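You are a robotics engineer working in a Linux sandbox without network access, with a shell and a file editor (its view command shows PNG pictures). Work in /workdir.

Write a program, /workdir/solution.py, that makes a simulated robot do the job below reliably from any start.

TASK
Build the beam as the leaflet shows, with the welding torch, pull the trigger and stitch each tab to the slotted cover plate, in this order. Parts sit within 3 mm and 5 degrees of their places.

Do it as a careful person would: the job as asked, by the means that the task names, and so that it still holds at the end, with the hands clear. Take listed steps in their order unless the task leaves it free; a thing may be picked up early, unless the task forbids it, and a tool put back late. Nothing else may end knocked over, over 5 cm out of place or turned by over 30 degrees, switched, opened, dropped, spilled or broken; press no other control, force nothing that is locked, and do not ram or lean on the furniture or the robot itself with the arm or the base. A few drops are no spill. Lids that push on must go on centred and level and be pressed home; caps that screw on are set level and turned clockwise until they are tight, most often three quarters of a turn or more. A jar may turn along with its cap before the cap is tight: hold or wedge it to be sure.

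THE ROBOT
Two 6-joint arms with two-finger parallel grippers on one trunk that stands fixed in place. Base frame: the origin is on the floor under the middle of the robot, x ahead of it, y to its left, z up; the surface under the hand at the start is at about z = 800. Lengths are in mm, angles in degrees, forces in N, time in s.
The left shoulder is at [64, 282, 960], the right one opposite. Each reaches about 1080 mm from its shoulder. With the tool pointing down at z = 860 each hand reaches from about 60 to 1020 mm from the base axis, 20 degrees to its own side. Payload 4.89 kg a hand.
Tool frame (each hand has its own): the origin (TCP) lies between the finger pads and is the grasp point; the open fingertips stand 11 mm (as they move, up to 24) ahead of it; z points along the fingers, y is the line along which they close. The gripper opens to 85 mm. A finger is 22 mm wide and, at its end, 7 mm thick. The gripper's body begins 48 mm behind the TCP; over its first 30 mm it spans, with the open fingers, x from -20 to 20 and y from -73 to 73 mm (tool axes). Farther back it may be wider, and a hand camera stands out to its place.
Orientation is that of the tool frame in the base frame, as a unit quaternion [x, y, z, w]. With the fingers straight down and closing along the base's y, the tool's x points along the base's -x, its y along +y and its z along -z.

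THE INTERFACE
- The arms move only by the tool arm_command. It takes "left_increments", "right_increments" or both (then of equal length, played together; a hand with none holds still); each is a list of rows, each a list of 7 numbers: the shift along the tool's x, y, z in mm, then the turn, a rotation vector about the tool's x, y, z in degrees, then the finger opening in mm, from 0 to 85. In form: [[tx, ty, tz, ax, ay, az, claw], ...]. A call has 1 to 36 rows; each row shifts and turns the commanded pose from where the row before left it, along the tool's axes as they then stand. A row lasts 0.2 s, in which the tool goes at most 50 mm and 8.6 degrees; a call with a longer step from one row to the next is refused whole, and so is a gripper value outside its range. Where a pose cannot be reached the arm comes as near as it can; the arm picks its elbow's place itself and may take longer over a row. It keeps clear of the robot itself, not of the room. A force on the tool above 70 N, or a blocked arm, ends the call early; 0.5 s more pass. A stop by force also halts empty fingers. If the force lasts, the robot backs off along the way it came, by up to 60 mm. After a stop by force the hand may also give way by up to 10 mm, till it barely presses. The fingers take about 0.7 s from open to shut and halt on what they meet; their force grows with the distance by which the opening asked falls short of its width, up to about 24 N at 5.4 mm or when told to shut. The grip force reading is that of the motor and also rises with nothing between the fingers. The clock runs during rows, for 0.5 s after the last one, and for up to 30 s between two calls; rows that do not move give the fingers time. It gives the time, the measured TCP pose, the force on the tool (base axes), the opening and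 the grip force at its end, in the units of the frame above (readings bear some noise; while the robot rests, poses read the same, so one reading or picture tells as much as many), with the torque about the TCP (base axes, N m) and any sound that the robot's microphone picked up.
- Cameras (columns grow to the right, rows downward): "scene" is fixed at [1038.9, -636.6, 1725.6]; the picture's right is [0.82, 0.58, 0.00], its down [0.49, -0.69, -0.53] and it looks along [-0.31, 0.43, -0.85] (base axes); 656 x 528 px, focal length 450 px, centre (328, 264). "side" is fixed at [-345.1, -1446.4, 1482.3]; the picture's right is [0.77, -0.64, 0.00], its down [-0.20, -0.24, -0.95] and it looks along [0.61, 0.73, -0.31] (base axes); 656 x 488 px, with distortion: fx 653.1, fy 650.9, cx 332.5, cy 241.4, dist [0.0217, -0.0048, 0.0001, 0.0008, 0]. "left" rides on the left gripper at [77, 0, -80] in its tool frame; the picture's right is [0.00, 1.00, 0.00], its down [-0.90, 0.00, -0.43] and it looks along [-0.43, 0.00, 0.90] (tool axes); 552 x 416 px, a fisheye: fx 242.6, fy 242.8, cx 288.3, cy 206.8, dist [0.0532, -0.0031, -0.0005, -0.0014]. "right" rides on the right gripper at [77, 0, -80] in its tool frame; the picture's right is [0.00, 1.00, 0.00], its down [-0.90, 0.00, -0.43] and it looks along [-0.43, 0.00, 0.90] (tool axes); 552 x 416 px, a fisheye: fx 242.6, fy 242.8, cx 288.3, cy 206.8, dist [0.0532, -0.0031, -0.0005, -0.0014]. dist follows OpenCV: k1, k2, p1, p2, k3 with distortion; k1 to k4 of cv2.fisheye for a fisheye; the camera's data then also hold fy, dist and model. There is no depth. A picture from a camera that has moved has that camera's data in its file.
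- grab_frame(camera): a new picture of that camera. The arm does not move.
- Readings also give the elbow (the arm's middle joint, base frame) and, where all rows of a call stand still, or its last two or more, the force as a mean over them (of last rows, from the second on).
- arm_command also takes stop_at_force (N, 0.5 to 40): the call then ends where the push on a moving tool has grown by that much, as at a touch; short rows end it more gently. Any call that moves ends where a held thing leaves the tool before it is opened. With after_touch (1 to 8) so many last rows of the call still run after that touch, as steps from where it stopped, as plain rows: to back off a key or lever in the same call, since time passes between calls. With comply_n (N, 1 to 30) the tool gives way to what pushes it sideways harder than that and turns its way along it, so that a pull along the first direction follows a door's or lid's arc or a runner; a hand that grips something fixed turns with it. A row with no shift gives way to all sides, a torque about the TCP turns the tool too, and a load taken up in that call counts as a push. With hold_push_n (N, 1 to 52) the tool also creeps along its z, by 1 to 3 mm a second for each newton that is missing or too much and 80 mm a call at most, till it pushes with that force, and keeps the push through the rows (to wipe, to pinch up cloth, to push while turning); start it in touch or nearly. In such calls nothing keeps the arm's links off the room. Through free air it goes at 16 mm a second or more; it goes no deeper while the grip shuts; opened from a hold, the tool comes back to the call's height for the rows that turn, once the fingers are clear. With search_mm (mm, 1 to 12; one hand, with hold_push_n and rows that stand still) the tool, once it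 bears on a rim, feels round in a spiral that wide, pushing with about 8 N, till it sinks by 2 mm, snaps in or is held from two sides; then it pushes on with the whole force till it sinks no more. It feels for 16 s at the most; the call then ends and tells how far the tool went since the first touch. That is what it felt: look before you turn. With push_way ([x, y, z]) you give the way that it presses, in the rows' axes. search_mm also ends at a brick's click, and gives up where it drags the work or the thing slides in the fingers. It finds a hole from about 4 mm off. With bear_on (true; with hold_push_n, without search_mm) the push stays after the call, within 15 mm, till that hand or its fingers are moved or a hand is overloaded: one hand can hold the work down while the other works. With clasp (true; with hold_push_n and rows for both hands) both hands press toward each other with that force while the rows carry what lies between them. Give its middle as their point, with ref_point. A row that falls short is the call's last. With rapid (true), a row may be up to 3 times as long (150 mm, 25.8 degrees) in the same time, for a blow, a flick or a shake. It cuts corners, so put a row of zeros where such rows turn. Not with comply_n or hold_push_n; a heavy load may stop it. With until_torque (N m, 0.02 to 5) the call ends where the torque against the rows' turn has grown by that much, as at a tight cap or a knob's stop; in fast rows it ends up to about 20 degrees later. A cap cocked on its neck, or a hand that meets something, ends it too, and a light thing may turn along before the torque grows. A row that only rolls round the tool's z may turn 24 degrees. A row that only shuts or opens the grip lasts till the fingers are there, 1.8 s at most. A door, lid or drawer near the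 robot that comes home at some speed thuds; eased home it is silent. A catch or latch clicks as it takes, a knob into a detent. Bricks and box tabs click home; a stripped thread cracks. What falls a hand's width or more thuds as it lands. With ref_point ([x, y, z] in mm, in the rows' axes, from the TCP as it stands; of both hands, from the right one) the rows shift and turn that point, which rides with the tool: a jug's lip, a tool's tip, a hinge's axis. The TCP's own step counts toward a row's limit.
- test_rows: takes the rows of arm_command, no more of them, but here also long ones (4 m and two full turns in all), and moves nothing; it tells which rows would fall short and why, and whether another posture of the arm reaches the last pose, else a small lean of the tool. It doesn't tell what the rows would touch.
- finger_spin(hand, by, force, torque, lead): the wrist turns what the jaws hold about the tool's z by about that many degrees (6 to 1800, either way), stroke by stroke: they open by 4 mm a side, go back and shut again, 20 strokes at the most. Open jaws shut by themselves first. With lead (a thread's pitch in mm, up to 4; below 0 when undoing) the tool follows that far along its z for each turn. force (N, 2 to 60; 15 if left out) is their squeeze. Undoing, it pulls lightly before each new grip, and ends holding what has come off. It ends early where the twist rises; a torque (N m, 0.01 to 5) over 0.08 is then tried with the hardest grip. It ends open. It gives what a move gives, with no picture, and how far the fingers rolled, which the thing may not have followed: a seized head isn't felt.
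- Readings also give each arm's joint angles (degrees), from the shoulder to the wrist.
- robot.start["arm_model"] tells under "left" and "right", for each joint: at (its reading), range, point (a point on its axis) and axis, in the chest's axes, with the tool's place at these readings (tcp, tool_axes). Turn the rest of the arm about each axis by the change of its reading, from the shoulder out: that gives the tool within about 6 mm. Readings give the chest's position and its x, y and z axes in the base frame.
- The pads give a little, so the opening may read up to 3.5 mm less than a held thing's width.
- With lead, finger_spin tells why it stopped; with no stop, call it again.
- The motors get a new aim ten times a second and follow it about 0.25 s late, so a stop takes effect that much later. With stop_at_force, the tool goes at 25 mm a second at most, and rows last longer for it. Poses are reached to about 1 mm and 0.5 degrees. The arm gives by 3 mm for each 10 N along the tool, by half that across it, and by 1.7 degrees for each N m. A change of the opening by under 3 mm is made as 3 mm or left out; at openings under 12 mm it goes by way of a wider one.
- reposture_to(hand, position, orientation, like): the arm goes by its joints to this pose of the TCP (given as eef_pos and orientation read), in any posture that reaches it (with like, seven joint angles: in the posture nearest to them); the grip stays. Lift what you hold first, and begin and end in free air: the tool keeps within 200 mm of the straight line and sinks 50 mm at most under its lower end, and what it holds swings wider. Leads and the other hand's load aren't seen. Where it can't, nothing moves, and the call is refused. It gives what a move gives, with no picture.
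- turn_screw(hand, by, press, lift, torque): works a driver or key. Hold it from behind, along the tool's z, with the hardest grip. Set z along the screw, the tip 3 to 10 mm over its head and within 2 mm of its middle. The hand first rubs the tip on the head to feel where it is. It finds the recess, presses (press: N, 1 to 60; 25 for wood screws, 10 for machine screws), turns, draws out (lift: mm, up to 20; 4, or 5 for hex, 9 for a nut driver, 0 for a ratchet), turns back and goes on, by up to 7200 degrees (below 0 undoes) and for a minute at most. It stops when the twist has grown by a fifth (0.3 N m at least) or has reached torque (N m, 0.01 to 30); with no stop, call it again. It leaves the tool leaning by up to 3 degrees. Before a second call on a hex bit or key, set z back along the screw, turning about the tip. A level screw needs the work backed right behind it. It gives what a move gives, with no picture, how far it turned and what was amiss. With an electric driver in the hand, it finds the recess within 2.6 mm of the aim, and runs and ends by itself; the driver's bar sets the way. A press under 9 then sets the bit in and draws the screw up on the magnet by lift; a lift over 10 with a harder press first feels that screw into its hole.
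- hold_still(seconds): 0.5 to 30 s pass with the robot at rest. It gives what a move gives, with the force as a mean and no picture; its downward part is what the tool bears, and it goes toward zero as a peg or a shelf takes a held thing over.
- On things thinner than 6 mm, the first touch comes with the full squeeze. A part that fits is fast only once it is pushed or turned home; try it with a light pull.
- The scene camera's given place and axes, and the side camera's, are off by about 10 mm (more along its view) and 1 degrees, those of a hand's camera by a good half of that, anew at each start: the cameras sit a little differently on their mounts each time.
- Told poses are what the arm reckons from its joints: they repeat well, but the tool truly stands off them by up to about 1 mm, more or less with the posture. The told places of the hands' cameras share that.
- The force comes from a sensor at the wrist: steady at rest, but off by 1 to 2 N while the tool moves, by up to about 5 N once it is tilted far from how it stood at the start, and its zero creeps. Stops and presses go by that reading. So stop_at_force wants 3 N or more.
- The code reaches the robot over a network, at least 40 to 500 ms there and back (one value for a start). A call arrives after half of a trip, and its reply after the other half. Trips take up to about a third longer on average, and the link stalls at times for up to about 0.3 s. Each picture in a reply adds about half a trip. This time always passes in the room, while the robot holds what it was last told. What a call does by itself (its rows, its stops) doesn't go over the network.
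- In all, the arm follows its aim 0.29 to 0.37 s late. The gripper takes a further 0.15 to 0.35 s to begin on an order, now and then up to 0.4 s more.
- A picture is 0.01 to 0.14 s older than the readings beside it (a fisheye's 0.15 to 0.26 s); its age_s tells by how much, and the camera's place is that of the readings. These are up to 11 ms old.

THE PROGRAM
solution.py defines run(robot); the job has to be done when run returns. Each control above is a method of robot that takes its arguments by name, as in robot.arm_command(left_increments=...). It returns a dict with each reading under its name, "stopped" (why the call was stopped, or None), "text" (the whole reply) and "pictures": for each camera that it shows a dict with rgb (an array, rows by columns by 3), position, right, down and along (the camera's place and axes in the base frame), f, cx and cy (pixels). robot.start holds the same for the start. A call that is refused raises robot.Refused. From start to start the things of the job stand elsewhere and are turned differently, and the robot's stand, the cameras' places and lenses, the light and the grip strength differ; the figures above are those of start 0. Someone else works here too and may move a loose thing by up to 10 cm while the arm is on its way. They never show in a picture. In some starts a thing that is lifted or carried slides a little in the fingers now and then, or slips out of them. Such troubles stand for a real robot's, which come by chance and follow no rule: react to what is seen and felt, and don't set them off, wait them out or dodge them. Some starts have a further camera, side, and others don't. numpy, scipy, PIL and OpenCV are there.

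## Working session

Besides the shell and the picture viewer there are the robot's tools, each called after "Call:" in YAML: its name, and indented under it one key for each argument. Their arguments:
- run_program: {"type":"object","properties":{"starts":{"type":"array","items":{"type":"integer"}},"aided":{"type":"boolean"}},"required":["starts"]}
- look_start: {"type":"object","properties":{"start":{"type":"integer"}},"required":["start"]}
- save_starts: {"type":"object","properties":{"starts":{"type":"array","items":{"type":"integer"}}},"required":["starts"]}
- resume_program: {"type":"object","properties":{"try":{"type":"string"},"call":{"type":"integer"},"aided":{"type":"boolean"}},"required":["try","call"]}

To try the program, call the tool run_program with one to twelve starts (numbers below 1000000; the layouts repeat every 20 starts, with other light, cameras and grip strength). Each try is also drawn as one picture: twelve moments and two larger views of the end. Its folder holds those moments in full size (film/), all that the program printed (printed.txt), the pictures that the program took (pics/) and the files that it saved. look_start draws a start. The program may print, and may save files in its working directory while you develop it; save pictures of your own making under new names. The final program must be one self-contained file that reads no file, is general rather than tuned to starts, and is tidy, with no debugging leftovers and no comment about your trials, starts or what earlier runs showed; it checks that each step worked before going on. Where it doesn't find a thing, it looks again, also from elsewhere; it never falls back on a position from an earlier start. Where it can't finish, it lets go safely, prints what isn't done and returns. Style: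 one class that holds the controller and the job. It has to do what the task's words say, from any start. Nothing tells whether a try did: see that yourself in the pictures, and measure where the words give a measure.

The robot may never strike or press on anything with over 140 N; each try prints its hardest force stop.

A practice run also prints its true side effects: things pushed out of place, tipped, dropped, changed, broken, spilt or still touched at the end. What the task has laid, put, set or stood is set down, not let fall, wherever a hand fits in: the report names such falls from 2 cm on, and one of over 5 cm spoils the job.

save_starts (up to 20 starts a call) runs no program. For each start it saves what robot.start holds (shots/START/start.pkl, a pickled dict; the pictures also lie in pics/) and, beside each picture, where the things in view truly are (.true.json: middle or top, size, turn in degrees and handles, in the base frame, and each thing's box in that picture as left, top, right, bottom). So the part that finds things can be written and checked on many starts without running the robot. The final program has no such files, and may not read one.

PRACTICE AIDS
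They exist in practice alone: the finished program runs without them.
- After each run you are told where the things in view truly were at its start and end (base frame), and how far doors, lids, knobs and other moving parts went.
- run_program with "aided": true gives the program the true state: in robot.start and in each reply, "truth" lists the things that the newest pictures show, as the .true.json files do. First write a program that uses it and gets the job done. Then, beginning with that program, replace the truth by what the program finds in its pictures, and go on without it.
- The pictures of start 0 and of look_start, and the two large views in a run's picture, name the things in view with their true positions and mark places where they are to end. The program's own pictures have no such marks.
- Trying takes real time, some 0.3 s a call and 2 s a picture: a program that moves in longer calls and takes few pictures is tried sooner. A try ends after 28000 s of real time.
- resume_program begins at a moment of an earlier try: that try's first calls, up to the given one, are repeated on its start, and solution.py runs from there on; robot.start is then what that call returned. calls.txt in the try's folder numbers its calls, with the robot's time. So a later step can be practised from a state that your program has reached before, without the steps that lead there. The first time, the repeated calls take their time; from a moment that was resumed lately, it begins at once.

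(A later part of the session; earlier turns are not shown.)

```bash
cd /workdir; grep -v " pic " runs/051_start15/log.txt | cut -c1-520
```

```text
740s spot torch 0.93
753s refresh torch [ 1.03 -1.77  1.73] 0.9
781s watch [-2.48 -2.45  1.8  -6.27  1.98  3.02] 0.91
781s    ypr [ 7.54 -5.17  4.96] H [ 859.55 -168.96  912.84] tip [727.53 133.55 933.61]
787s MOVE None ['left hand out of reach, approached as far as the arm can: row 12 (row 12: joint 3 at its end (1 is at the shoulder); short by 5.0 mm and 0.0 degrees)'] ['run', 'weld', 'hand_over', 'go']
789s watch [ 0.19 -0.03  0.01  0.51 -0.17  0.28] 0.89
789s    ypr [ 7.39 -5.01  4.38] H [ 859.43 -168.81  912.86] tip [728.17 134.02 933.66]
791s watch [0.5  0.08 0.4  0.77 0.29 0.27] 0.85
791s    ypr [ 7.34 -5.3   3.57] H [ 859.32 -168.17  912.69] tip [728.24 134.53 936.39]
812s wire [ 1.35 -0.66 -1.31 -0.17 -2.18 -3.79] 0.96 elev -14.81 [-1.6, -0.8, -0.8] [2.3, -0.4, -0.6] -0.71 17.6 85.2
812s watch [ 0.09  0.18  0.3   4.37  0.3  -0.19] 0.71
812s    ypr [  6.87 -14.57  -5.09] H [ 838.54 -159.45  870.05] tip [711.51 132.99 957.87]
823s wire [ 1.32 -0.7  -1.46  4.2  -2.29 -3.72] 0.97 elev -14.77 [-1.3, -1.0, -1.1] [0.6, 0.2, -0.4] -0.68 17.6 85.2
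823s watch [-0.15  0.12 -0.78  2.37 -1.12 -0.05] 0.8
823s    ypr [  7.06 -14.21  -7.75] H [ 839.18 -159.05  869.06] tip [711.73 132.55 959.02]
835s MOVE None ['heard: click'] ['stitch_tabs', 'regrip', 'grip', 'go']
835s regrip 40.8 13.0 [1.7, 0.7, 0.0]
841s wire [ 1.05 -0.68 -2.02  6.3  -6.91 -0.26] 0.95 elev -0.1 [0.0, 6.8, 0.9] [-4.0, -8.6, -10.8] -0.49 16.4 41.2
846s wire [ 1.33 -0.74 -1.46  6.25 -9.05  0.36] 0.9 elev 15.39 [-3.2, 15.1, 0.6] [-1.6, -16.4, -11.9] -0.38 16.4 40.4
846s refresh jig [1.34 0.35 0.08] 0.88
851s wire [  5.13  -0.85   2.1    6.24 -16.98   0.65] 0.9 elev 24.25 [-5.3, 15.6, -3.0] [1.2, -17.2, -9.5] -0.36 16.4 39.6
857s wire [  9.39  -0.93   6.29   6.07 -18.12   1.98] 0.9 elev 37.86 [-9.0, 17.0, -8.1] [4.4, -19.7, -6.7] -0.21 15.6 40.0
857s wire [  9.38  -0.86   6.34   6.08 -18.05   1.94] 0.9 elev 37.94 [-9.0, 17.0, -8.1] [4.4, -19.7, -6.7] -0.21 15.6 40.0
857s work [0.19 0.16 0.22] 0.98
857s tip [ 98.73  17.03 120.44]
857s   lag [  0.48  -7.15 -13.1 ] [-5.1   4.05  7.05]
857s   truth ('welding torch', [803.0, -140.0, 1075.0]) ('gas nozzle', [741.0, -47.0, 940.0]) noz err [ 0.48 -0.92  0.19]
866s wire [ 10.42  -1.02   7.29   6.2  -18.18   1.2 ] 0.89 elev 38.22 [-9.4, 15.4, -7.7] [3.0, -18.2, -4.7] -0.19 16.0 40.0
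869s wire [ 10.52  -1.11   8.28   6.26 -20.81   0.88] 0.92 elev 35.97 [-7.6, 14.4, -7.0] [0.7, -16.4, -5.7] -0.24 16.0 40.0
879s wire [  1.14  -1.95  17.62   7.83 -29.25  -6.81] 0.34 elev 31.45 [-3.1, 11.1, -0.9] [-3.2, -13.9, -10.2] -0.37 21.2 34.4
879s wire [ -8.22  -5.75  38.22   5.96 -35.81   1.87] 0.49 elev 22.29 [-3.1, 11.1, -0.9] [-3.2, -13.9, -10.2] -0.37 21.2 34.4
889s SHORT {'left': (array([801.5 , -57.73, 976.18,  44.4 , 147.56, -26.36]), array([803.8 , -55.4 , 996.1 ,  45.37, 143.17, -26.22]), [18.9, 42.4, 0.0, 66.2, 137.7, 72.0, -11.5]), 'right': (array([ 871.28, -206.72, 1081.51,   81.2 ,  115.03,  -12.83]), array([ 871.5 , -203.6 , 1070.3 ,   79.73,  116.82,  -13.66]), [15.3, 43.3, 0.0, 53.3, 115.7, 125.2, 77.8])}
897s MOVE stopped in row 2 (left hand): the held thing left the tool; the commanded pose is now the measured one [] ['hand_back', 'regrip', 'grip', 'go']
897s wire [ 10.92  -1.73  17.9    7.62 -27.29  -6.13] 0.28 elev 18.38 [0.0, 0.2, -6.0] [-4.5, -0.3, -0.1] -0.4 18.4 85.2
897s wire [ -6.26  -5.6   40.24   6.11 -34.59   1.4 ] 0.44 elev 9.83 [0.0, 0.2, -6.0] [-4.5, -0.3, -0.1] -0.4 18.4 85.2
```

```bash
cd /workdir; ls; ls src dev; wc -l src/*.py; cat src/p0_head.py src/p1_move.py
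```

```text
__pycache__
dev
pics
runs
shots
solution.py
src
start0
dev:
base.py
bd.py
beads.py
cnt.py
crop.py
dbg.py
e1.py
e10.py
e11.py
e12.py
e13.py
e14.py
e15.py
e16.py
e17.py
e18.py
e19.py
e2.py
e20.py
e21.py
e22.py
e23.py
e24.py
e25.py
e26.py
e3.py
e4.py
e5.py
e6.py
e7.py
e8.py
e9.py
glow.py
k1.py
k2.py
k3.py
k4.py
k5.py
kin.py
m004left.pkl
mk.sh
off.py
r1.py
r10.py
r2.py
r3.py
r4.py
r5.py
r6.py
r7.py
r8.py
r9.py
show.py
t1.py
t10.py
t11.py
t12.py
t13.py
t14.py
t15.py
t16.py
t17.py
t18.py
t19.py
t2.py
t20.py
t21.py
t22.py
t23.py
t24.py
t25.py
t26.py
t27.py
t3.py
t4.py
t5.py
t6.py
t7.py
t8.py
t9.py
torchfit.pkl
tx.py
vis.py

src:
p0_head.py
p1_move.py
p2_see.py
p3_find.py
p4_build.py
p5_torch.py
p6_weld.py
  162 src/p0_head.py
  136 src/p1_move.py
  198 src/p2_see.py
  137 src/p3_find.py
  164 src/p4_build.py
  132 src/p5_torch.py
  109 src/p6_weld.py
 1038 total
"""Builds the tab-and-slot beam in its jig, then stitches each tab to the cover plate with the welding torch.

Everything is measured with the hand cameras by fitting edge models of the things to their pictures.
Poses are 4 x 4 matrices; lengths are in mm, angles in degrees.
"""
from types import SimpleNamespace

import cv2
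import numpy as np
from scipy.optimize import least_squares
from scipy.spatial.transform import Rotation


def vec(*values):
    return np.array(values, float)


def unit(v):
    return v / (np.linalg.norm(v, axis=-1, keepdims=True) + 1e-12)


def pose(x=0., y=0., z=0., rx=0., ry=0., rz=0.):
    """A shift and a rotation vector as a pose."""
    T = np.eye(4)
    T[:3, :3] = Rotation.from_rotvec([rx, ry, rz], degrees=True).as_matrix()
    T[:3, 3] = x, y, z
    return T


def parts_of(T):
    """The six numbers that give this pose."""
    return np.r_[T[:3, 3], Rotation.from_matrix(T[:3, :3]).as_rotvec(degrees=True)]


def inv(T):
    return np.linalg.inv(T)


def apply(T, points):
    return np.asarray(points, float) @ T[:3, :3].T + T[:3, 3]


def placed(T, position):
    """The orientation of T at another position."""
    T = T.copy()
    T[:3, 3] = position
    return T


def between(start, goal, share, about=None):
    """The pose at this share of the way from start to goal, on which the origin or the point about goes straight."""
    pivot = pose() if about is None else pose(*apply(inv(start), about))
    return start @ pivot @ pose(*share * parts_of(inv(start @ pivot) @ goal @ pivot)) @ inv(pivot)


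def heading(T):
    return np.degrees(np.arctan2(T[1, 0], T[0, 0]))


def spread(**spans):
    """A grid of changes of pose; each of x, y, z, rx, ry, rz that is named takes (farthest, step)."""
    axes = [np.arange(-far, far + step / 2, step)
            for far, step in (spans.get(name, (0, 1)) for name in ('x', 'y', 'z', 'rx', 'ry', 'rz'))]
    return np.stack(np.meshgrid(*axes), -1).reshape(-1, 6)


def solid(boxes, step=5.):
    """A model made of boxes (x0, x1, y0, y1, z0, z1), with points along the outer edges of their union."""
    boxes = np.sort(np.array(boxes, float).reshape(-1, 3, 2), axis=2)
    points, ways, outward = [], [], []
    for box in boxes:
        for k in range(3):
            i, j = (k + 1) % 3, (k + 2) % 3
            count = max(1, round(np.ptp(box[k]) / step))
            for side_i in (0, 1):
                for side_j in (0, 1):
                    p, out = np.zeros((count, 3)), np.zeros((count, 3))
                    p[:, k] = box[k, 0] + (np.arange(count) + .5) / count * np.ptp(box[k])
                    p[:, i], p[:, j] = box[i, side_i], box[j, side_j]
                    out[:, i], out[:, j] = 2 * side_i - 1, 2 * side_j - 1
                    beside = [p + .05 * out * (1 - 2 * np.eye(3)[flip]) for flip in (i, j, k)]
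                    covered = np.array([((q[:, None] > boxes[..., 0]) & (q[:, None] < boxes[..., 1])).all(2).any(1)
                                        for q in beside]).any(0)
                    points += list(p[~covered])
                    outward += list(out[~covered])
                    ways += [np.eye(3)[k]] * int((~covered).sum())
    return SimpleNamespace(boxes=boxes, points=np.array(points), ways=np.array(ways), outward=np.array(outward),
                           flanks=None)


def lathed(flanks, rings, core, step=3.):
    """A model that is round about x, from its flanks (x0, radius0, x1, radius1), edges (x, radius) and core box."""
    turn = np.radians(np.arange(0, 360, 12))
    circle = np.stack([0 * turn, np.cos(turn), np.sin(turn)], 1)
    outward = np.concatenate([circle] * len(rings))
    points = np.concatenate([vec(x, 0, 0) + radius * circle for x, radius in rings])
    samples = [(x0 + k * (x1 - x0), r0 + k * (r1 - r0), (r1 - r0) / (x1 - x0)) for x0, r0, x1, r1 in flanks
               for k in np.arange(.5 * step, x1 - x0, step) / (x1 - x0)]
    return SimpleNamespace(boxes=vec(*core).reshape(1, 3, 2), points=points, ways=np.cross(vec(1, 0, 0), outward),
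                           outward=outward, flanks=np.array(samples))


def comb(length, gaps, width):
    """The stretches of a length that remain between gaps of this width."""
    cuts = [-length / 2] + [g + s * width / 2 for g in gaps for s in (-1, 1)] + [length / 2]
    return list(zip(cuts[::2], cuts[1::2]))


# Each thing's x runs along its length, and its origin is in the middle of its underside.
TABLE_Z = 800.
STATIONS = (-75., -25., 25., 75.)
RAIL = solid([(-100, 100, -2, 2, 0, 20)] + [(a, b, -2, 2, 20, 38.6) for a, b in comb(200, STATIONS, 4.8)]
             + [(a, b, -2, 2, 38.6, 40) for a, b in comb(200, STATIONS, 7)], 4)
RIB = solid([(-35, 35, -2, 2, 20, 40), (-10, 10, -2, 2, 40, 43.6), (-9, 9, -1.1, 1.1, 43.6, 45)]
            + [(a, b, -2, 2, 0, 20) for a, b in comb(70, (-20, 20), 4.8)], 3)
COVER = solid([(-100, 100, s * 10.85, s * 25, 0, 5) for s in (-1, 1)]
              + [(a, b, -10.85, 10.85, 0, 5) for a, b in comb(200, STATIONS, 5.7)], 2.5)
JIG = solid([(-120, 120, -60, 60, 0, 12)]
            + [(e * 88, e * 100.7, y + s * 2.7, y + s * 8, 12, 26) for e in (-1, 1) for y in (-20, 20) for s in (-1, 1)]
            + [(e * 100.7, e * 105.7, y - 8, y + 8, 12, 26) for e in (-1, 1) for y in (-20, 20)], 4)
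RAIL_HOLDERS, RIB_HOLDERS = (72, 112), (-81, -27, 27, 81)
BOARD = solid([(-115, 115, -130, 130, 0, 9)] + [(-104, 104, y - 6.5, y + 6.5, 9, 18) for y in RAIL_HOLDERS]
              + [(x - 6.5, x + 6.5, -37, 41, 9, 18) for x in RIB_HOLDERS], 7)

HERE = np.eye(4)

# The torch's x runs along its handle, and its y points to the trigger. The nozzle's origin is the wire's tip.
HANDLE = lathed([(-54, 15.3, -42, 17.4), (9, 16.5, 21, 16.2), (21, 16.2, 45, 18), (45, 18, 65, 17.6),
                 (65, 17.6, 79, 14.8), (83, 15, 89, 15)], [(81.5, 14.7), (91.5, 13.7)], (-58, 92, -11, 11, -11, 11))
TRIGGER = solid([(26.2, 61.4, 19.8, 25.8, -5, 5)], 3)
NOZZLE = lathed([(-89, 10.5, -77, 12), (-64, 13.7, -54, 13.6), (-49, 11.4, -33, 11), (-33, 11, -15, 9.1)],
                [(-92.8, 8.4), (-72.8, 12.3), (-13, 8.6)], (-92, -14, -5, 5, -5, 5), 2)
TIP = pose(317.8, 91.5, 0, rz=38)
TORCH = [(HANDLE, HERE), (TRIGGER, HERE), (NOZZLE, TIP)]
LYING = pose(z=16.3, ry=.55)
NECK = TIP @ pose(-104)
CARRY_GRIP = pose(-7, 0, 8.5, ry=-15) @ pose(rx=180)
NECK_GRIP = NECK @ pose(ry=-10) @ pose(z=5, rx=180)
TRIGGER_GRIP = pose(38, 2, -23, rx=180)

NOZZLE_SCREEN = vec(-100, -11, -12, 12, -12, 12, -13, 1, -1.2, 1.2, -1.2, 1.2).reshape(2, 3, 2)
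COVER_TOP = 57.
STITCH = 17.5
ARC = 1.2
WELDING = vec(15, 55, 22)  # the torch's yaw, pitch and roll
BEAD = vec(-8, 8, -16, 16, 57.5, 58).reshape(1, 3, 2)

DOWN = np.diag([-1., 1., -1., 1.])
CAMERA_AT = vec(77, 0, -80)
CAMERA_ALONG = vec(-.43, 0, .903)
CAMERA_OFFSET = vec(0, -35.1, -105.3)  # CAMERA_AT along the camera's own axes
WRIST = vec(-45, 100, -45, 45, -300, -65).reshape(1, 3, 2)
CARRY_Z = 925.
FEELING = ((0, 0), (.8, 0), (-.8, 0), (0, 1), (0, -1), (1.6, 0), (-1.6, 0), (1, 1), (-1, -1), (1, -1), (-1, 1))
HANDS = ('left', 'right')


class Trouble(Exception):
    """A step did not work."""


class BeamJob:
    """The controller and the job."""

    def __init__(self, robot):
        self.robot = robot
        self.last = robot.start
        self.aim = {hand: self.measured(hand) for hand in HANDS}
        self.opening = {hand: min(85., self.width(hand)) for hand in HANDS}
        self.axis = {hand: vec(*robot.start['arm_model'][hand]['point'][0][:2]) for hand in HANDS}
        self.mount = {hand: HERE for hand in (*HANDS, None)}
        self.jig = self.board = self.torch = self.torch_home = self.in_left = None
        self.open_tabs, self.struck = sorted(STATIONS, reverse=True), set()
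        self.parts = (
            [SimpleNamespace(name='rail', model=RAIL, home=pose(0, y, 9), place=pose(0, at, 12), thick=4,
                             grip=46, entry=14) for y, at in zip(RAIL_HOLDERS, (-20, 20))]
            + [SimpleNamespace(name='rib', model=RIB, home=pose(x, 2, 9, rz=90), place=pose(at, 0, 12, rz=90),
                               thick=4, grip=46, entry=40) for x, at in zip(RIB_HOLDERS, STATIONS)]
            + [SimpleNamespace(name='cover plate', model=COVER, home=pose(0, -94, 25), place=pose(0, 0, 52),
                               thick=50, grip=13, entry=5)])
        for part in self.parts:
            part.state = 'waiting'

    # ------------------------------------------------------------------ moving

    def measured(self, hand):
        T = np.eye(4)
        T[:3, :3] = Rotation.from_quat(self.last[hand + '_orientation']).as_matrix()
        return placed(T, self.last[hand + '_eef_pos'])

    def width(self, hand):
        return self.last[hand + '_grip_width']

    def send(self, paths, **options):
        """Plays a row to each pose of each hand's path. Returns why the robot stopped early, or None.

        The robot takes shifts to a tenth of a millimetre, so each row makes up for the rounding of the one before.
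        """
        for first in range(0, max(map(len, paths.values())), 36):
            rows = {hand + '_increments': [] for hand in paths}
            for hand, path in paths.items():
                for T in path[first:first + 36]:
                    change = parts_of(inv(self.aim[hand]) @ T)
                    row = [*change[:3].round(1).tolist(), *change[3:].round(2).tolist()]
                    self.aim[hand] = self.aim[hand] @ pose(*row)
                    rows[hand + '_increments'].append([*row, float(self.opening[hand])])
            self.last = self.robot.arm_command(**rows, **options)
            if self.last['stopped']:
                self.aim.update({hand: self.measured(hand) for hand in paths})
                break
        return self.last['stopped']

    def move(self, goals, step=35., turn=8., rest=0, about=None, **options):
        """Takes each hand straight to its goal; about is a point that rides along and goes straight instead.

        Returns why the move stopped early, or None.
        """
        starts = {hand: self.aim[hand] for hand in goals}
        lags = {hand: starts[hand][:3, 3] - self.measured(hand)[:3, 3] for hand in goals}
        count = 1
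        for hand, goal in goals.items():
            change = parts_of(inv(starts[hand]) @ goal)
            angle, arm = np.linalg.norm(change[3:]), 0 if about is None else np.linalg.norm(about - goal[:3, 3])
            length = max(np.linalg.norm(change[:3]), np.radians(angle) * arm)
            count = max(count, int(np.ceil(max(length / step, angle / turn))))
        stopped = self.send({hand: [between(starts[hand], goal, min(1, (k + 1) / count), about)
                                    for k in range(count + rest)] for hand, goal in goals.items()}, **options)
        if stopped and 'on the row' in stopped:
            for hand, goal in goals.items():
                way = goal[:3, 3] - starts[hand][:3, 3]
                done = (self.measured(hand)[:3, 3] + lags[hand] - starts[hand][:3, 3]) @ way / max(way @ way, 1e-6)
                self.aim[hand] = between(starts[hand], goal, np.clip(done, 0, 1))
        if not stopped and any(np.linalg.norm(goal[:3, 3] - self.measured(hand)[:3, 3]) > 20
                               for hand, goal in goals.items()):
            self.note('SHORT', {h: (parts_of(self.aim[h]), parts_of(self.measured(h)), self.last[h + '_joint angles']) for h in goals})
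            self.send({hand: [between(self.aim[hand], self.measured(hand), k / 24) for k in range(1, 25)]
                       for hand in goals})
            raise Trouble('a pose is out of reach')
        return stopped

    def go(self, hand, goal, opening=None, **options):
        if opening is not None:
            self.opening[hand] = opening
        return self.move({hand: goal}, **options)

    def shifted(self, hand, goal):
        """The pose to command so that the measured pose becomes goal, given how the arm lags its aim now."""
        here, aim = self.measured(hand), self.aim[hand]
        return placed(goal @ inv(here) @ aim, aim[:3, 3] + goal[:3, 3] - here[:3, 3])

    def settle(self, hand, goal):
        """Brings the measured pose onto goal as closely as the arm allows, unless something holds it off."""
        for _ in range(4):
            error, lag = (parts_of(inv(self.measured(hand)) @ T) for T in (goal, self.aim[hand]))
            if np.linalg.norm(error[:3]) < .2 and np.linalg.norm(error[3:]) < .1:
                return
            if np.linalg.norm(lag[:3]) > 4:
                self.go(hand, goal, step=15, rest=2)
                return
            if self.go(hand, self.shifted(hand, goal), step=15, rest=2):
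                return

    def grip(self, hand, opening):
        self.go(hand, self.aim[hand], opening, rest=5)
        return self.width(hand)

    def rise(self, hand, height, step=20):
        if self.aim[hand][2, 3] < height - 1:
            return self.go(hand, placed(self.aim[hand], [*self.aim[hand][:2, 3], height]), step=step)

    def overreach(self, hand, goal):
        """By how much the wrist would lie beyond its comfortable reach."""
        wrist = apply(goal, vec(0, 0, -242))
        return np.linalg.norm(wrist[:2] - self.axis[hand]) - np.sqrt(810 ** 2 - (wrist[2] - 960) ** 2) - 105

    def reachable(self, hand, goal):
        """The goal, drawn in toward the arm as far as its reach demands."""
        inward = unit(self.axis[hand] - apply(goal, vec(0, 0, -242))[:2])
        return pose(*inward * max(0., self.overreach(hand, goal) + 10)) @ goal

    def park(self, hand):
        side = np.sign(self.axis[hand][1])
        goal = pose(400, side * 400, 1060) @ DOWN
        if not np.allclose(self.aim[hand], goal, atol=.2):
            self.rise(hand, 960)
            self.go(hand, goal, step=45)

    def picture(self, hand):
        return self.view_of(self.robot.grab_frame(camera=hand)['pictures'][hand], hand)

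    def look_from(self, hand, goal, opening=None):
        self.go(hand, self.reachable(hand, goal), opening, step=45, rest=2)
        return self.picture(hand)

    def look_at(self, hand, target, distance, yaw=0., tilt=0., opening=None):
        turned = pose(rz=yaw) @ pose(ry=tilt) @ DOWN
        goal = placed(turned, target - turned[:3, :3] @ (CAMERA_AT + distance * CAMERA_ALONG))
        return self.look_from(hand, goal, opening)
```

```bash
cd /workdir; cat src/p5_torch.py src/p6_weld.py
```

```text
    # ------------------------------------------------------------------ handling the torch

    @staticmethod
    def torch_at(point, position, yaw, pitch, roll=0.):
        """The torch with this point of it at position, turned left from the base's y, nose down and trigger down."""
        T = pose(rz=90 + yaw) @ pose(ry=pitch) @ pose(rx=-roll)
        return placed(T, position - T[:3, :3] @ point[:3, 3])

    def watch(self, views, T, pivot, changes, blur):
        """The held torch's pose, which may have moved by such changes about the pivot on it since it was at T."""
        things = [(model, inv(pivot) @ at) for model, at in TORCH]
        G = self.lock_on(views, things, T @ pivot, changes, blur, (4, 4, 4, 4, 4, 4))
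        G, share = self.fit(views, things, G, (8, 8, 8, 8, 8, 8), (3, 2, 2))
        self.note('watch', parts_of(inv(T @ pivot) @ G), share)
        if share < .6:
            raise Trouble('the torch is not where the hands should have it')
        return G @ inv(pivot)

    def watch_carried(self, views, T):
        return self.watch(views, T, CARRY_GRIP, spread(x=(6, 6), z=(16, 4), ry=(18, 2), rz=(12, 1)), 2)

    def see_nozzle(self):
        """Measures the nozzle in a new view of the left camera, and returns that view."""
        view = self.picture('left')
        nozzle, G = [(NOZZLE, inv(NECK) @ TIP)], view.tool @ self.in_left @ NECK
        for changes in (spread(x=(4, 4), z=(12, 3), ry=(10, 1.25), rz=(7, 1)),
                        spread(x=(8, 4), z=(36, 4), ry=(16, 2), rz=(7, 1))):
            found = self.lock_on([view], nozzle, G, changes, 1.2, (4, 2, 4, 0, 4, 4))
            found, share = self.fit([view], nozzle, found, (20, 4, 20, 0, 20, 20), (3, 2, 2, 2))
            self.note('wire', parts_of(inv(view.tool @ inv(NECK_GRIP) @ NECK) @ found), share, 'elev', np.degrees(np.arcsin(-found[2, 0])), self.last['left_force'], self.last['right_force'], self.last['left_torque'][2], self.width('left'), self.width('right'))
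            if share > .72:
                self.in_left = inv(view.tool) @ found @ inv(NECK)
                view.screens.append((NOZZLE_SCREEN, found @ inv(NECK) @ TIP))
                return view
        raise Trouble('the nozzle is not where the hands should have it')

    def watch_hanging(self):
        views = [self.see_nozzle(), self.picture('right')]
        views[0].screens.pop()
        T = self.watch(views, views[0].tool @ self.in_left, NECK, spread(rx=(24, 1), ry=(3, 1), rz=(2, .5)), 2.5)
        self.in_left = inv(views[0].tool) @ T
        return T

    def carry(self, T, goal, hands, **options):
        """Takes the torch from the pose T to goal with these hands. Returns goal."""
        change = goal @ inv(T)
        stopped = self.move({hand: change @ self.aim[hand] for hand in hands}, about=apply(T, TIP[:3, 3]),
                            **{'step': 10, 'turn': 3, **options})
        if min(self.width(hand) for hand in hands) < 10:
            raise Trouble('the torch slipped out of a hand')
        if stopped and 'stop_at_force' not in options:
            raise Trouble(f'the torch could not be carried: {stopped}')
        return goal

    def take_torch(self):
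        """Picks the torch up by its handle with the right hand. Returns its pose."""
        self.find('right', 'torch')
        for _ in range(6):
            goal = self.torch @ LYING @ CARRY_GRIP
            if not self.refresh(self.look_from('right', goal @ pose(z=-90), 65), 'torch'):
                self.find('right', 'torch')
                continue
            goal = self.torch @ LYING @ CARRY_GRIP
            self.go('right', goal @ pose(z=-35), step=20, rest=1)
            self.settle('right', goal @ pose(z=-35))
            if not self.go('right', self.shifted('right', goal), step=10, stop_at_force=8):
                if self.grip('right', 0) > 28:
                    if self.torch_home is None:
                        self.torch_home = self.torch @ LYING
                    held = inv(self.aim['right']) @ self.torch @ LYING
                    self.rise('right', goal[2, 3] + 20, step=4)
                    if self.width('right') > 28:
                        self.rise('right', goal[2, 3] + 90, step=7)
                    if self.width('right') > 28:
                        return self.aim['right'] @ held
            self.note('torch missed', self.width('right'), self.last['stopped'])
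            self.grip('right', 65)
            self.rise('right', CARRY_Z)
        raise Trouble('the torch could not be picked up')

    def hand_over(self, T):
        """Takes the torch's neck in the left hand too, and lowers its handle to where it can hang."""
        stages = [self.torch_at(HERE, self.jig[:3, 3] + (125, y, 115), 12, -3) for y in range(-170, 30, 10)]
        stage = min(stages, key=lambda stage: max(-10, self.overreach('left', stage @ NECK_GRIP @ pose(z=-30))))
        T = self.carry(T, stage, ['right'], rest=3)
        views = [self.picture('right')]
        T = self.watch_carried(views, T)
        self.go('left', pose(z=60) @ self.reachable('left', T @ NECK_GRIP @ pose(20, 70, -70)), 55, step=45)
        for offset in (pose(20, 70, -70), pose(0, 0, -60)):
            views.append(self.look_from('left', T @ NECK_GRIP @ offset))
            T = self.watch_carried(views, T)
        self.go('left', self.shifted('left', T @ NECK_GRIP), step=12, rest=1, stop_at_force=8)
        if not 10 < self.grip('left', 0) < 20:
            raise Trouble('the neck of the torch was missed')
        self.in_left = inv(self.measured('left')) @ T
        self.carry(T, self.torch_at(NECK, [*apply(stage, NECK[:3, 3])[:2], 935], 12, -17), HANDS, rest=2)

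    def regrip(self, grip):
        """Moves the right hand to this grip while the torch hangs from the left one. Returns the torch's pose."""
        self.grip('right', 85)
        T = self.watch_hanging()
        here = inv(T) @ self.measured('right')
        self.go('right', T @ placed(grip, (here[0, 3], grip[1, 3], max(here[2, 3], grip[2, 3]))), step=10, turn=5)
        self.go('right', T @ grip, step=10, turn=5, rest=2)
        T = self.watch_hanging()
        self.settle('right', T @ grip)
        if self.grip('right', 0) < 28:
            raise Trouble('the handle of the torch was missed')
        self.note('regrip', self.width('right'), self.last['right_finger_force'], self.last['right_force'])
        return T

    def hand_back(self):
        """Takes the hanging torch's weight in the right hand and frees the left one. Returns the torch's pose."""
        T = self.regrip(CARRY_GRIP)
        T = self.carry(T, self.torch_at(NECK, apply(T, NECK[:3, 3]), heading(T) - 90, -3), HANDS, rest=2)
        self.grip('left', 55)
        self.go('left', self.aim['left'] @ pose(z=-60), step=15)
        views = [self.look_from('left', self.aim['left'] @ pose(20, 70, -10)), self.picture('right')]
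        self.park('left')
        return self.watch_carried(views, T)

    def lay_down(self, T):
        """Sets the torch down where it lay, and takes the right hand away."""
        home = self.torch_home
        T = self.carry(T, placed(home, [*home[:2, 3], T[2, 3]]), ['right'])
        T = self.carry(T, pose(z=30) @ home, ['right'], rest=3)
        self.carry(T, pose(z=-6) @ home, ['right'], step=4, stop_at_force=8)
        self.note('laid', parts_of(inv(home @ CARRY_GRIP) @ self.measured('right')), self.last['right_force'])
        self.grip('right', 65)
        self.go('right', self.aim['right'] @ pose(z=-50), step=10)
        self.torch = home @ inv(LYING)

    # ------------------------------------------------------------------ welding

    def tip(self):
        """Where the wire's tip is, in the jig's frame."""
        return apply(inv(self.jig) @ self.measured('left') @ self.in_left, TIP[:3, 3])

    def guide(self, points):
        """Leads the wire's tip with both hands through these points of the jig's frame, a row for each."""
        shifts = (np.array(points, float) - self.tip()) @ self.jig[:3, :3].T
        stopped = self.send({hand: [pose(*shift) @ self.aim[hand] for shift in shifts] for hand in HANDS})
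        if stopped:
            raise Trouble(f'the torch could not be guided: {stopped}')

    def tip_to(self, *point):
        count = int(np.linalg.norm(point - self.tip()) / 8) + 1
        self.guide([*np.linspace(self.tip(), point, count + 1)[1:], point, point, point])

    def see_work(self):
        """Measures the nozzle and the cover plate in one view, and returns that view."""
        view = self.see_nozzle()
        T, share = self.track(view, [(COVER, self.parts[-1].place)], self.jig, 0, self.beads())
        self.note('work', parts_of(inv(self.jig) @ T)[[0, 1, 5]], share)
        if share < .7:
            raise Trouble('the beam is not where it was')
        self.jig = T
        self.note('tip', self.tip())
        if abs(apply(self.in_left, NECK[:3, 3])[2] - 5) > 14:
            raise Trouble('the neck of the torch slides in the fingers')
        return view

    def beads(self):
        return [(BEAD, self.jig @ pose(x)) for x in self.struck]

    def covered(self, view, x):
        """Whether a bright bead hides the gap round the tab at x. An open gap is black, a mere scorch is brown."""
        gap = [(x + s * 2.1, y, COVER_TOP) for s in (-1, 1) for y in range(-10, 11)]
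        gap += [(x + d, s * 10.2, COVER_TOP) for s in (-1, 1) for d in (-1, 0, 1)]
        plate = [(x + s * 13, y, COVER_TOP) for s in (-1, 1) for y in range(-10, 11, 2)]
        gap, plate = (self.sample(view.rgb, self.project(view, apply(self.jig, points))[None])[0]
                      for points in (gap, plate))
        gap = gap / np.median(plate, axis=0)
        black, brown = gap.mean(1) < .35, (gap.mean(1) < .75) & (gap[:, 0] > 1.3 * gap[:, 2])
        self.note('covered', x, black.mean(), brown.mean(), np.percentile(gap.mean(1), [0, 10, 20, 30, 50, 90]))
        return np.mean(black | brown) < .25

    def stitch(self, x):
        """Strikes the arc with a touch, draws the wire along just above the tab at x, and checks the bead."""
        start, end = vec(x, STITCH / 2, COVER_TOP), vec(x, -STITCH / 2, COVER_TOP)
        up = vec(0, 0, 1)
        for depth in (1.5, 3.):
            for _ in range(4):
                self.tip_to(*start + 7 * up)
                self.see_work()
                if np.linalg.norm(start + 7 * up - self.tip()) < 2.5:
                    break
            else:
                raise Trouble('the wire does not stay over its tab')
            self.struck.add(x)
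            self.guide([start + 3 * up, start, start - depth * up, start - depth * up,
                        *np.linspace(start, end, 22)[1:] + ARC * up, end + ARC * up, end + 8 * up, end + 16 * up])
            self.tip_to(x + 28, 5, COVER_TOP + 18)
            self.last = self.robot.hold_still(seconds=3)
            if self.covered(self.see_work(), x):
                self.open_tabs.remove(x)
                return
        raise Trouble('the torch lays no bead')

    def stitch_tabs(self):
        """Pulls the trigger, stands the torch up over the beam, stitches the open tabs and lets it hang again."""
        T = self.regrip(TRIGGER_GRIP)
        untwisted = self.aim['left'] @ inv(NECK_GRIP)
        T = self.carry(T, pose(*apply(T, NECK[:3, 3]) - apply(untwisted, NECK[:3, 3])) @ untwisted, ['right'])
        held, path = inv(self.aim['left']) @ T, [T]
        first, hanging = apply(T, TIP[:3, 3]), vec(heading(T) - 90, -np.degrees(np.arcsin(T[2, 0])), 0)
        try:
            for stage in (.25, .5, .75, 1):
                tip = first + stage * (apply(self.jig, vec(75, 0, COVER_TOP + 38)) - first)
                goal = self.torch_at(TIP, tip, *(hanging + stage * (WELDING - hanging)))
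                path.append(self.carry(path[-1], goal, HANDS, rest=3))
                view = self.see_nozzle()
                if stage == .5 and not self.refresh(view, 'jig', self.beads()):
                    if not self.spot(view, 'jig'):
                        raise Trouble('the beam was not found')
            self.see_work()
            for x in list(self.open_tabs):
                self.tip_to(x, STITCH / 2, COVER_TOP + 20)
                self.stitch(x)
        finally:
            if min(self.width(hand) for hand in HANDS) > 10:
                T = self.aim['left'] @ held
                for goal in [pose(z=20) @ T, *path[:-1][::-1]]:
                    T = self.carry(T, goal, HANDS)

    def weld(self):
        self.park('left')
        T = self.take_torch()
        for _ in range(3):
            self.hand_over(T)
            try:
                self.stitch_tabs()
            except Trouble as trouble:
                print(f'Stitching was broken off: {trouble}.')
            T = self.hand_back()
            if not self.open_tabs:
                break
        self.lay_down(T)
        self.torch_home = None
        self.park('right')
```

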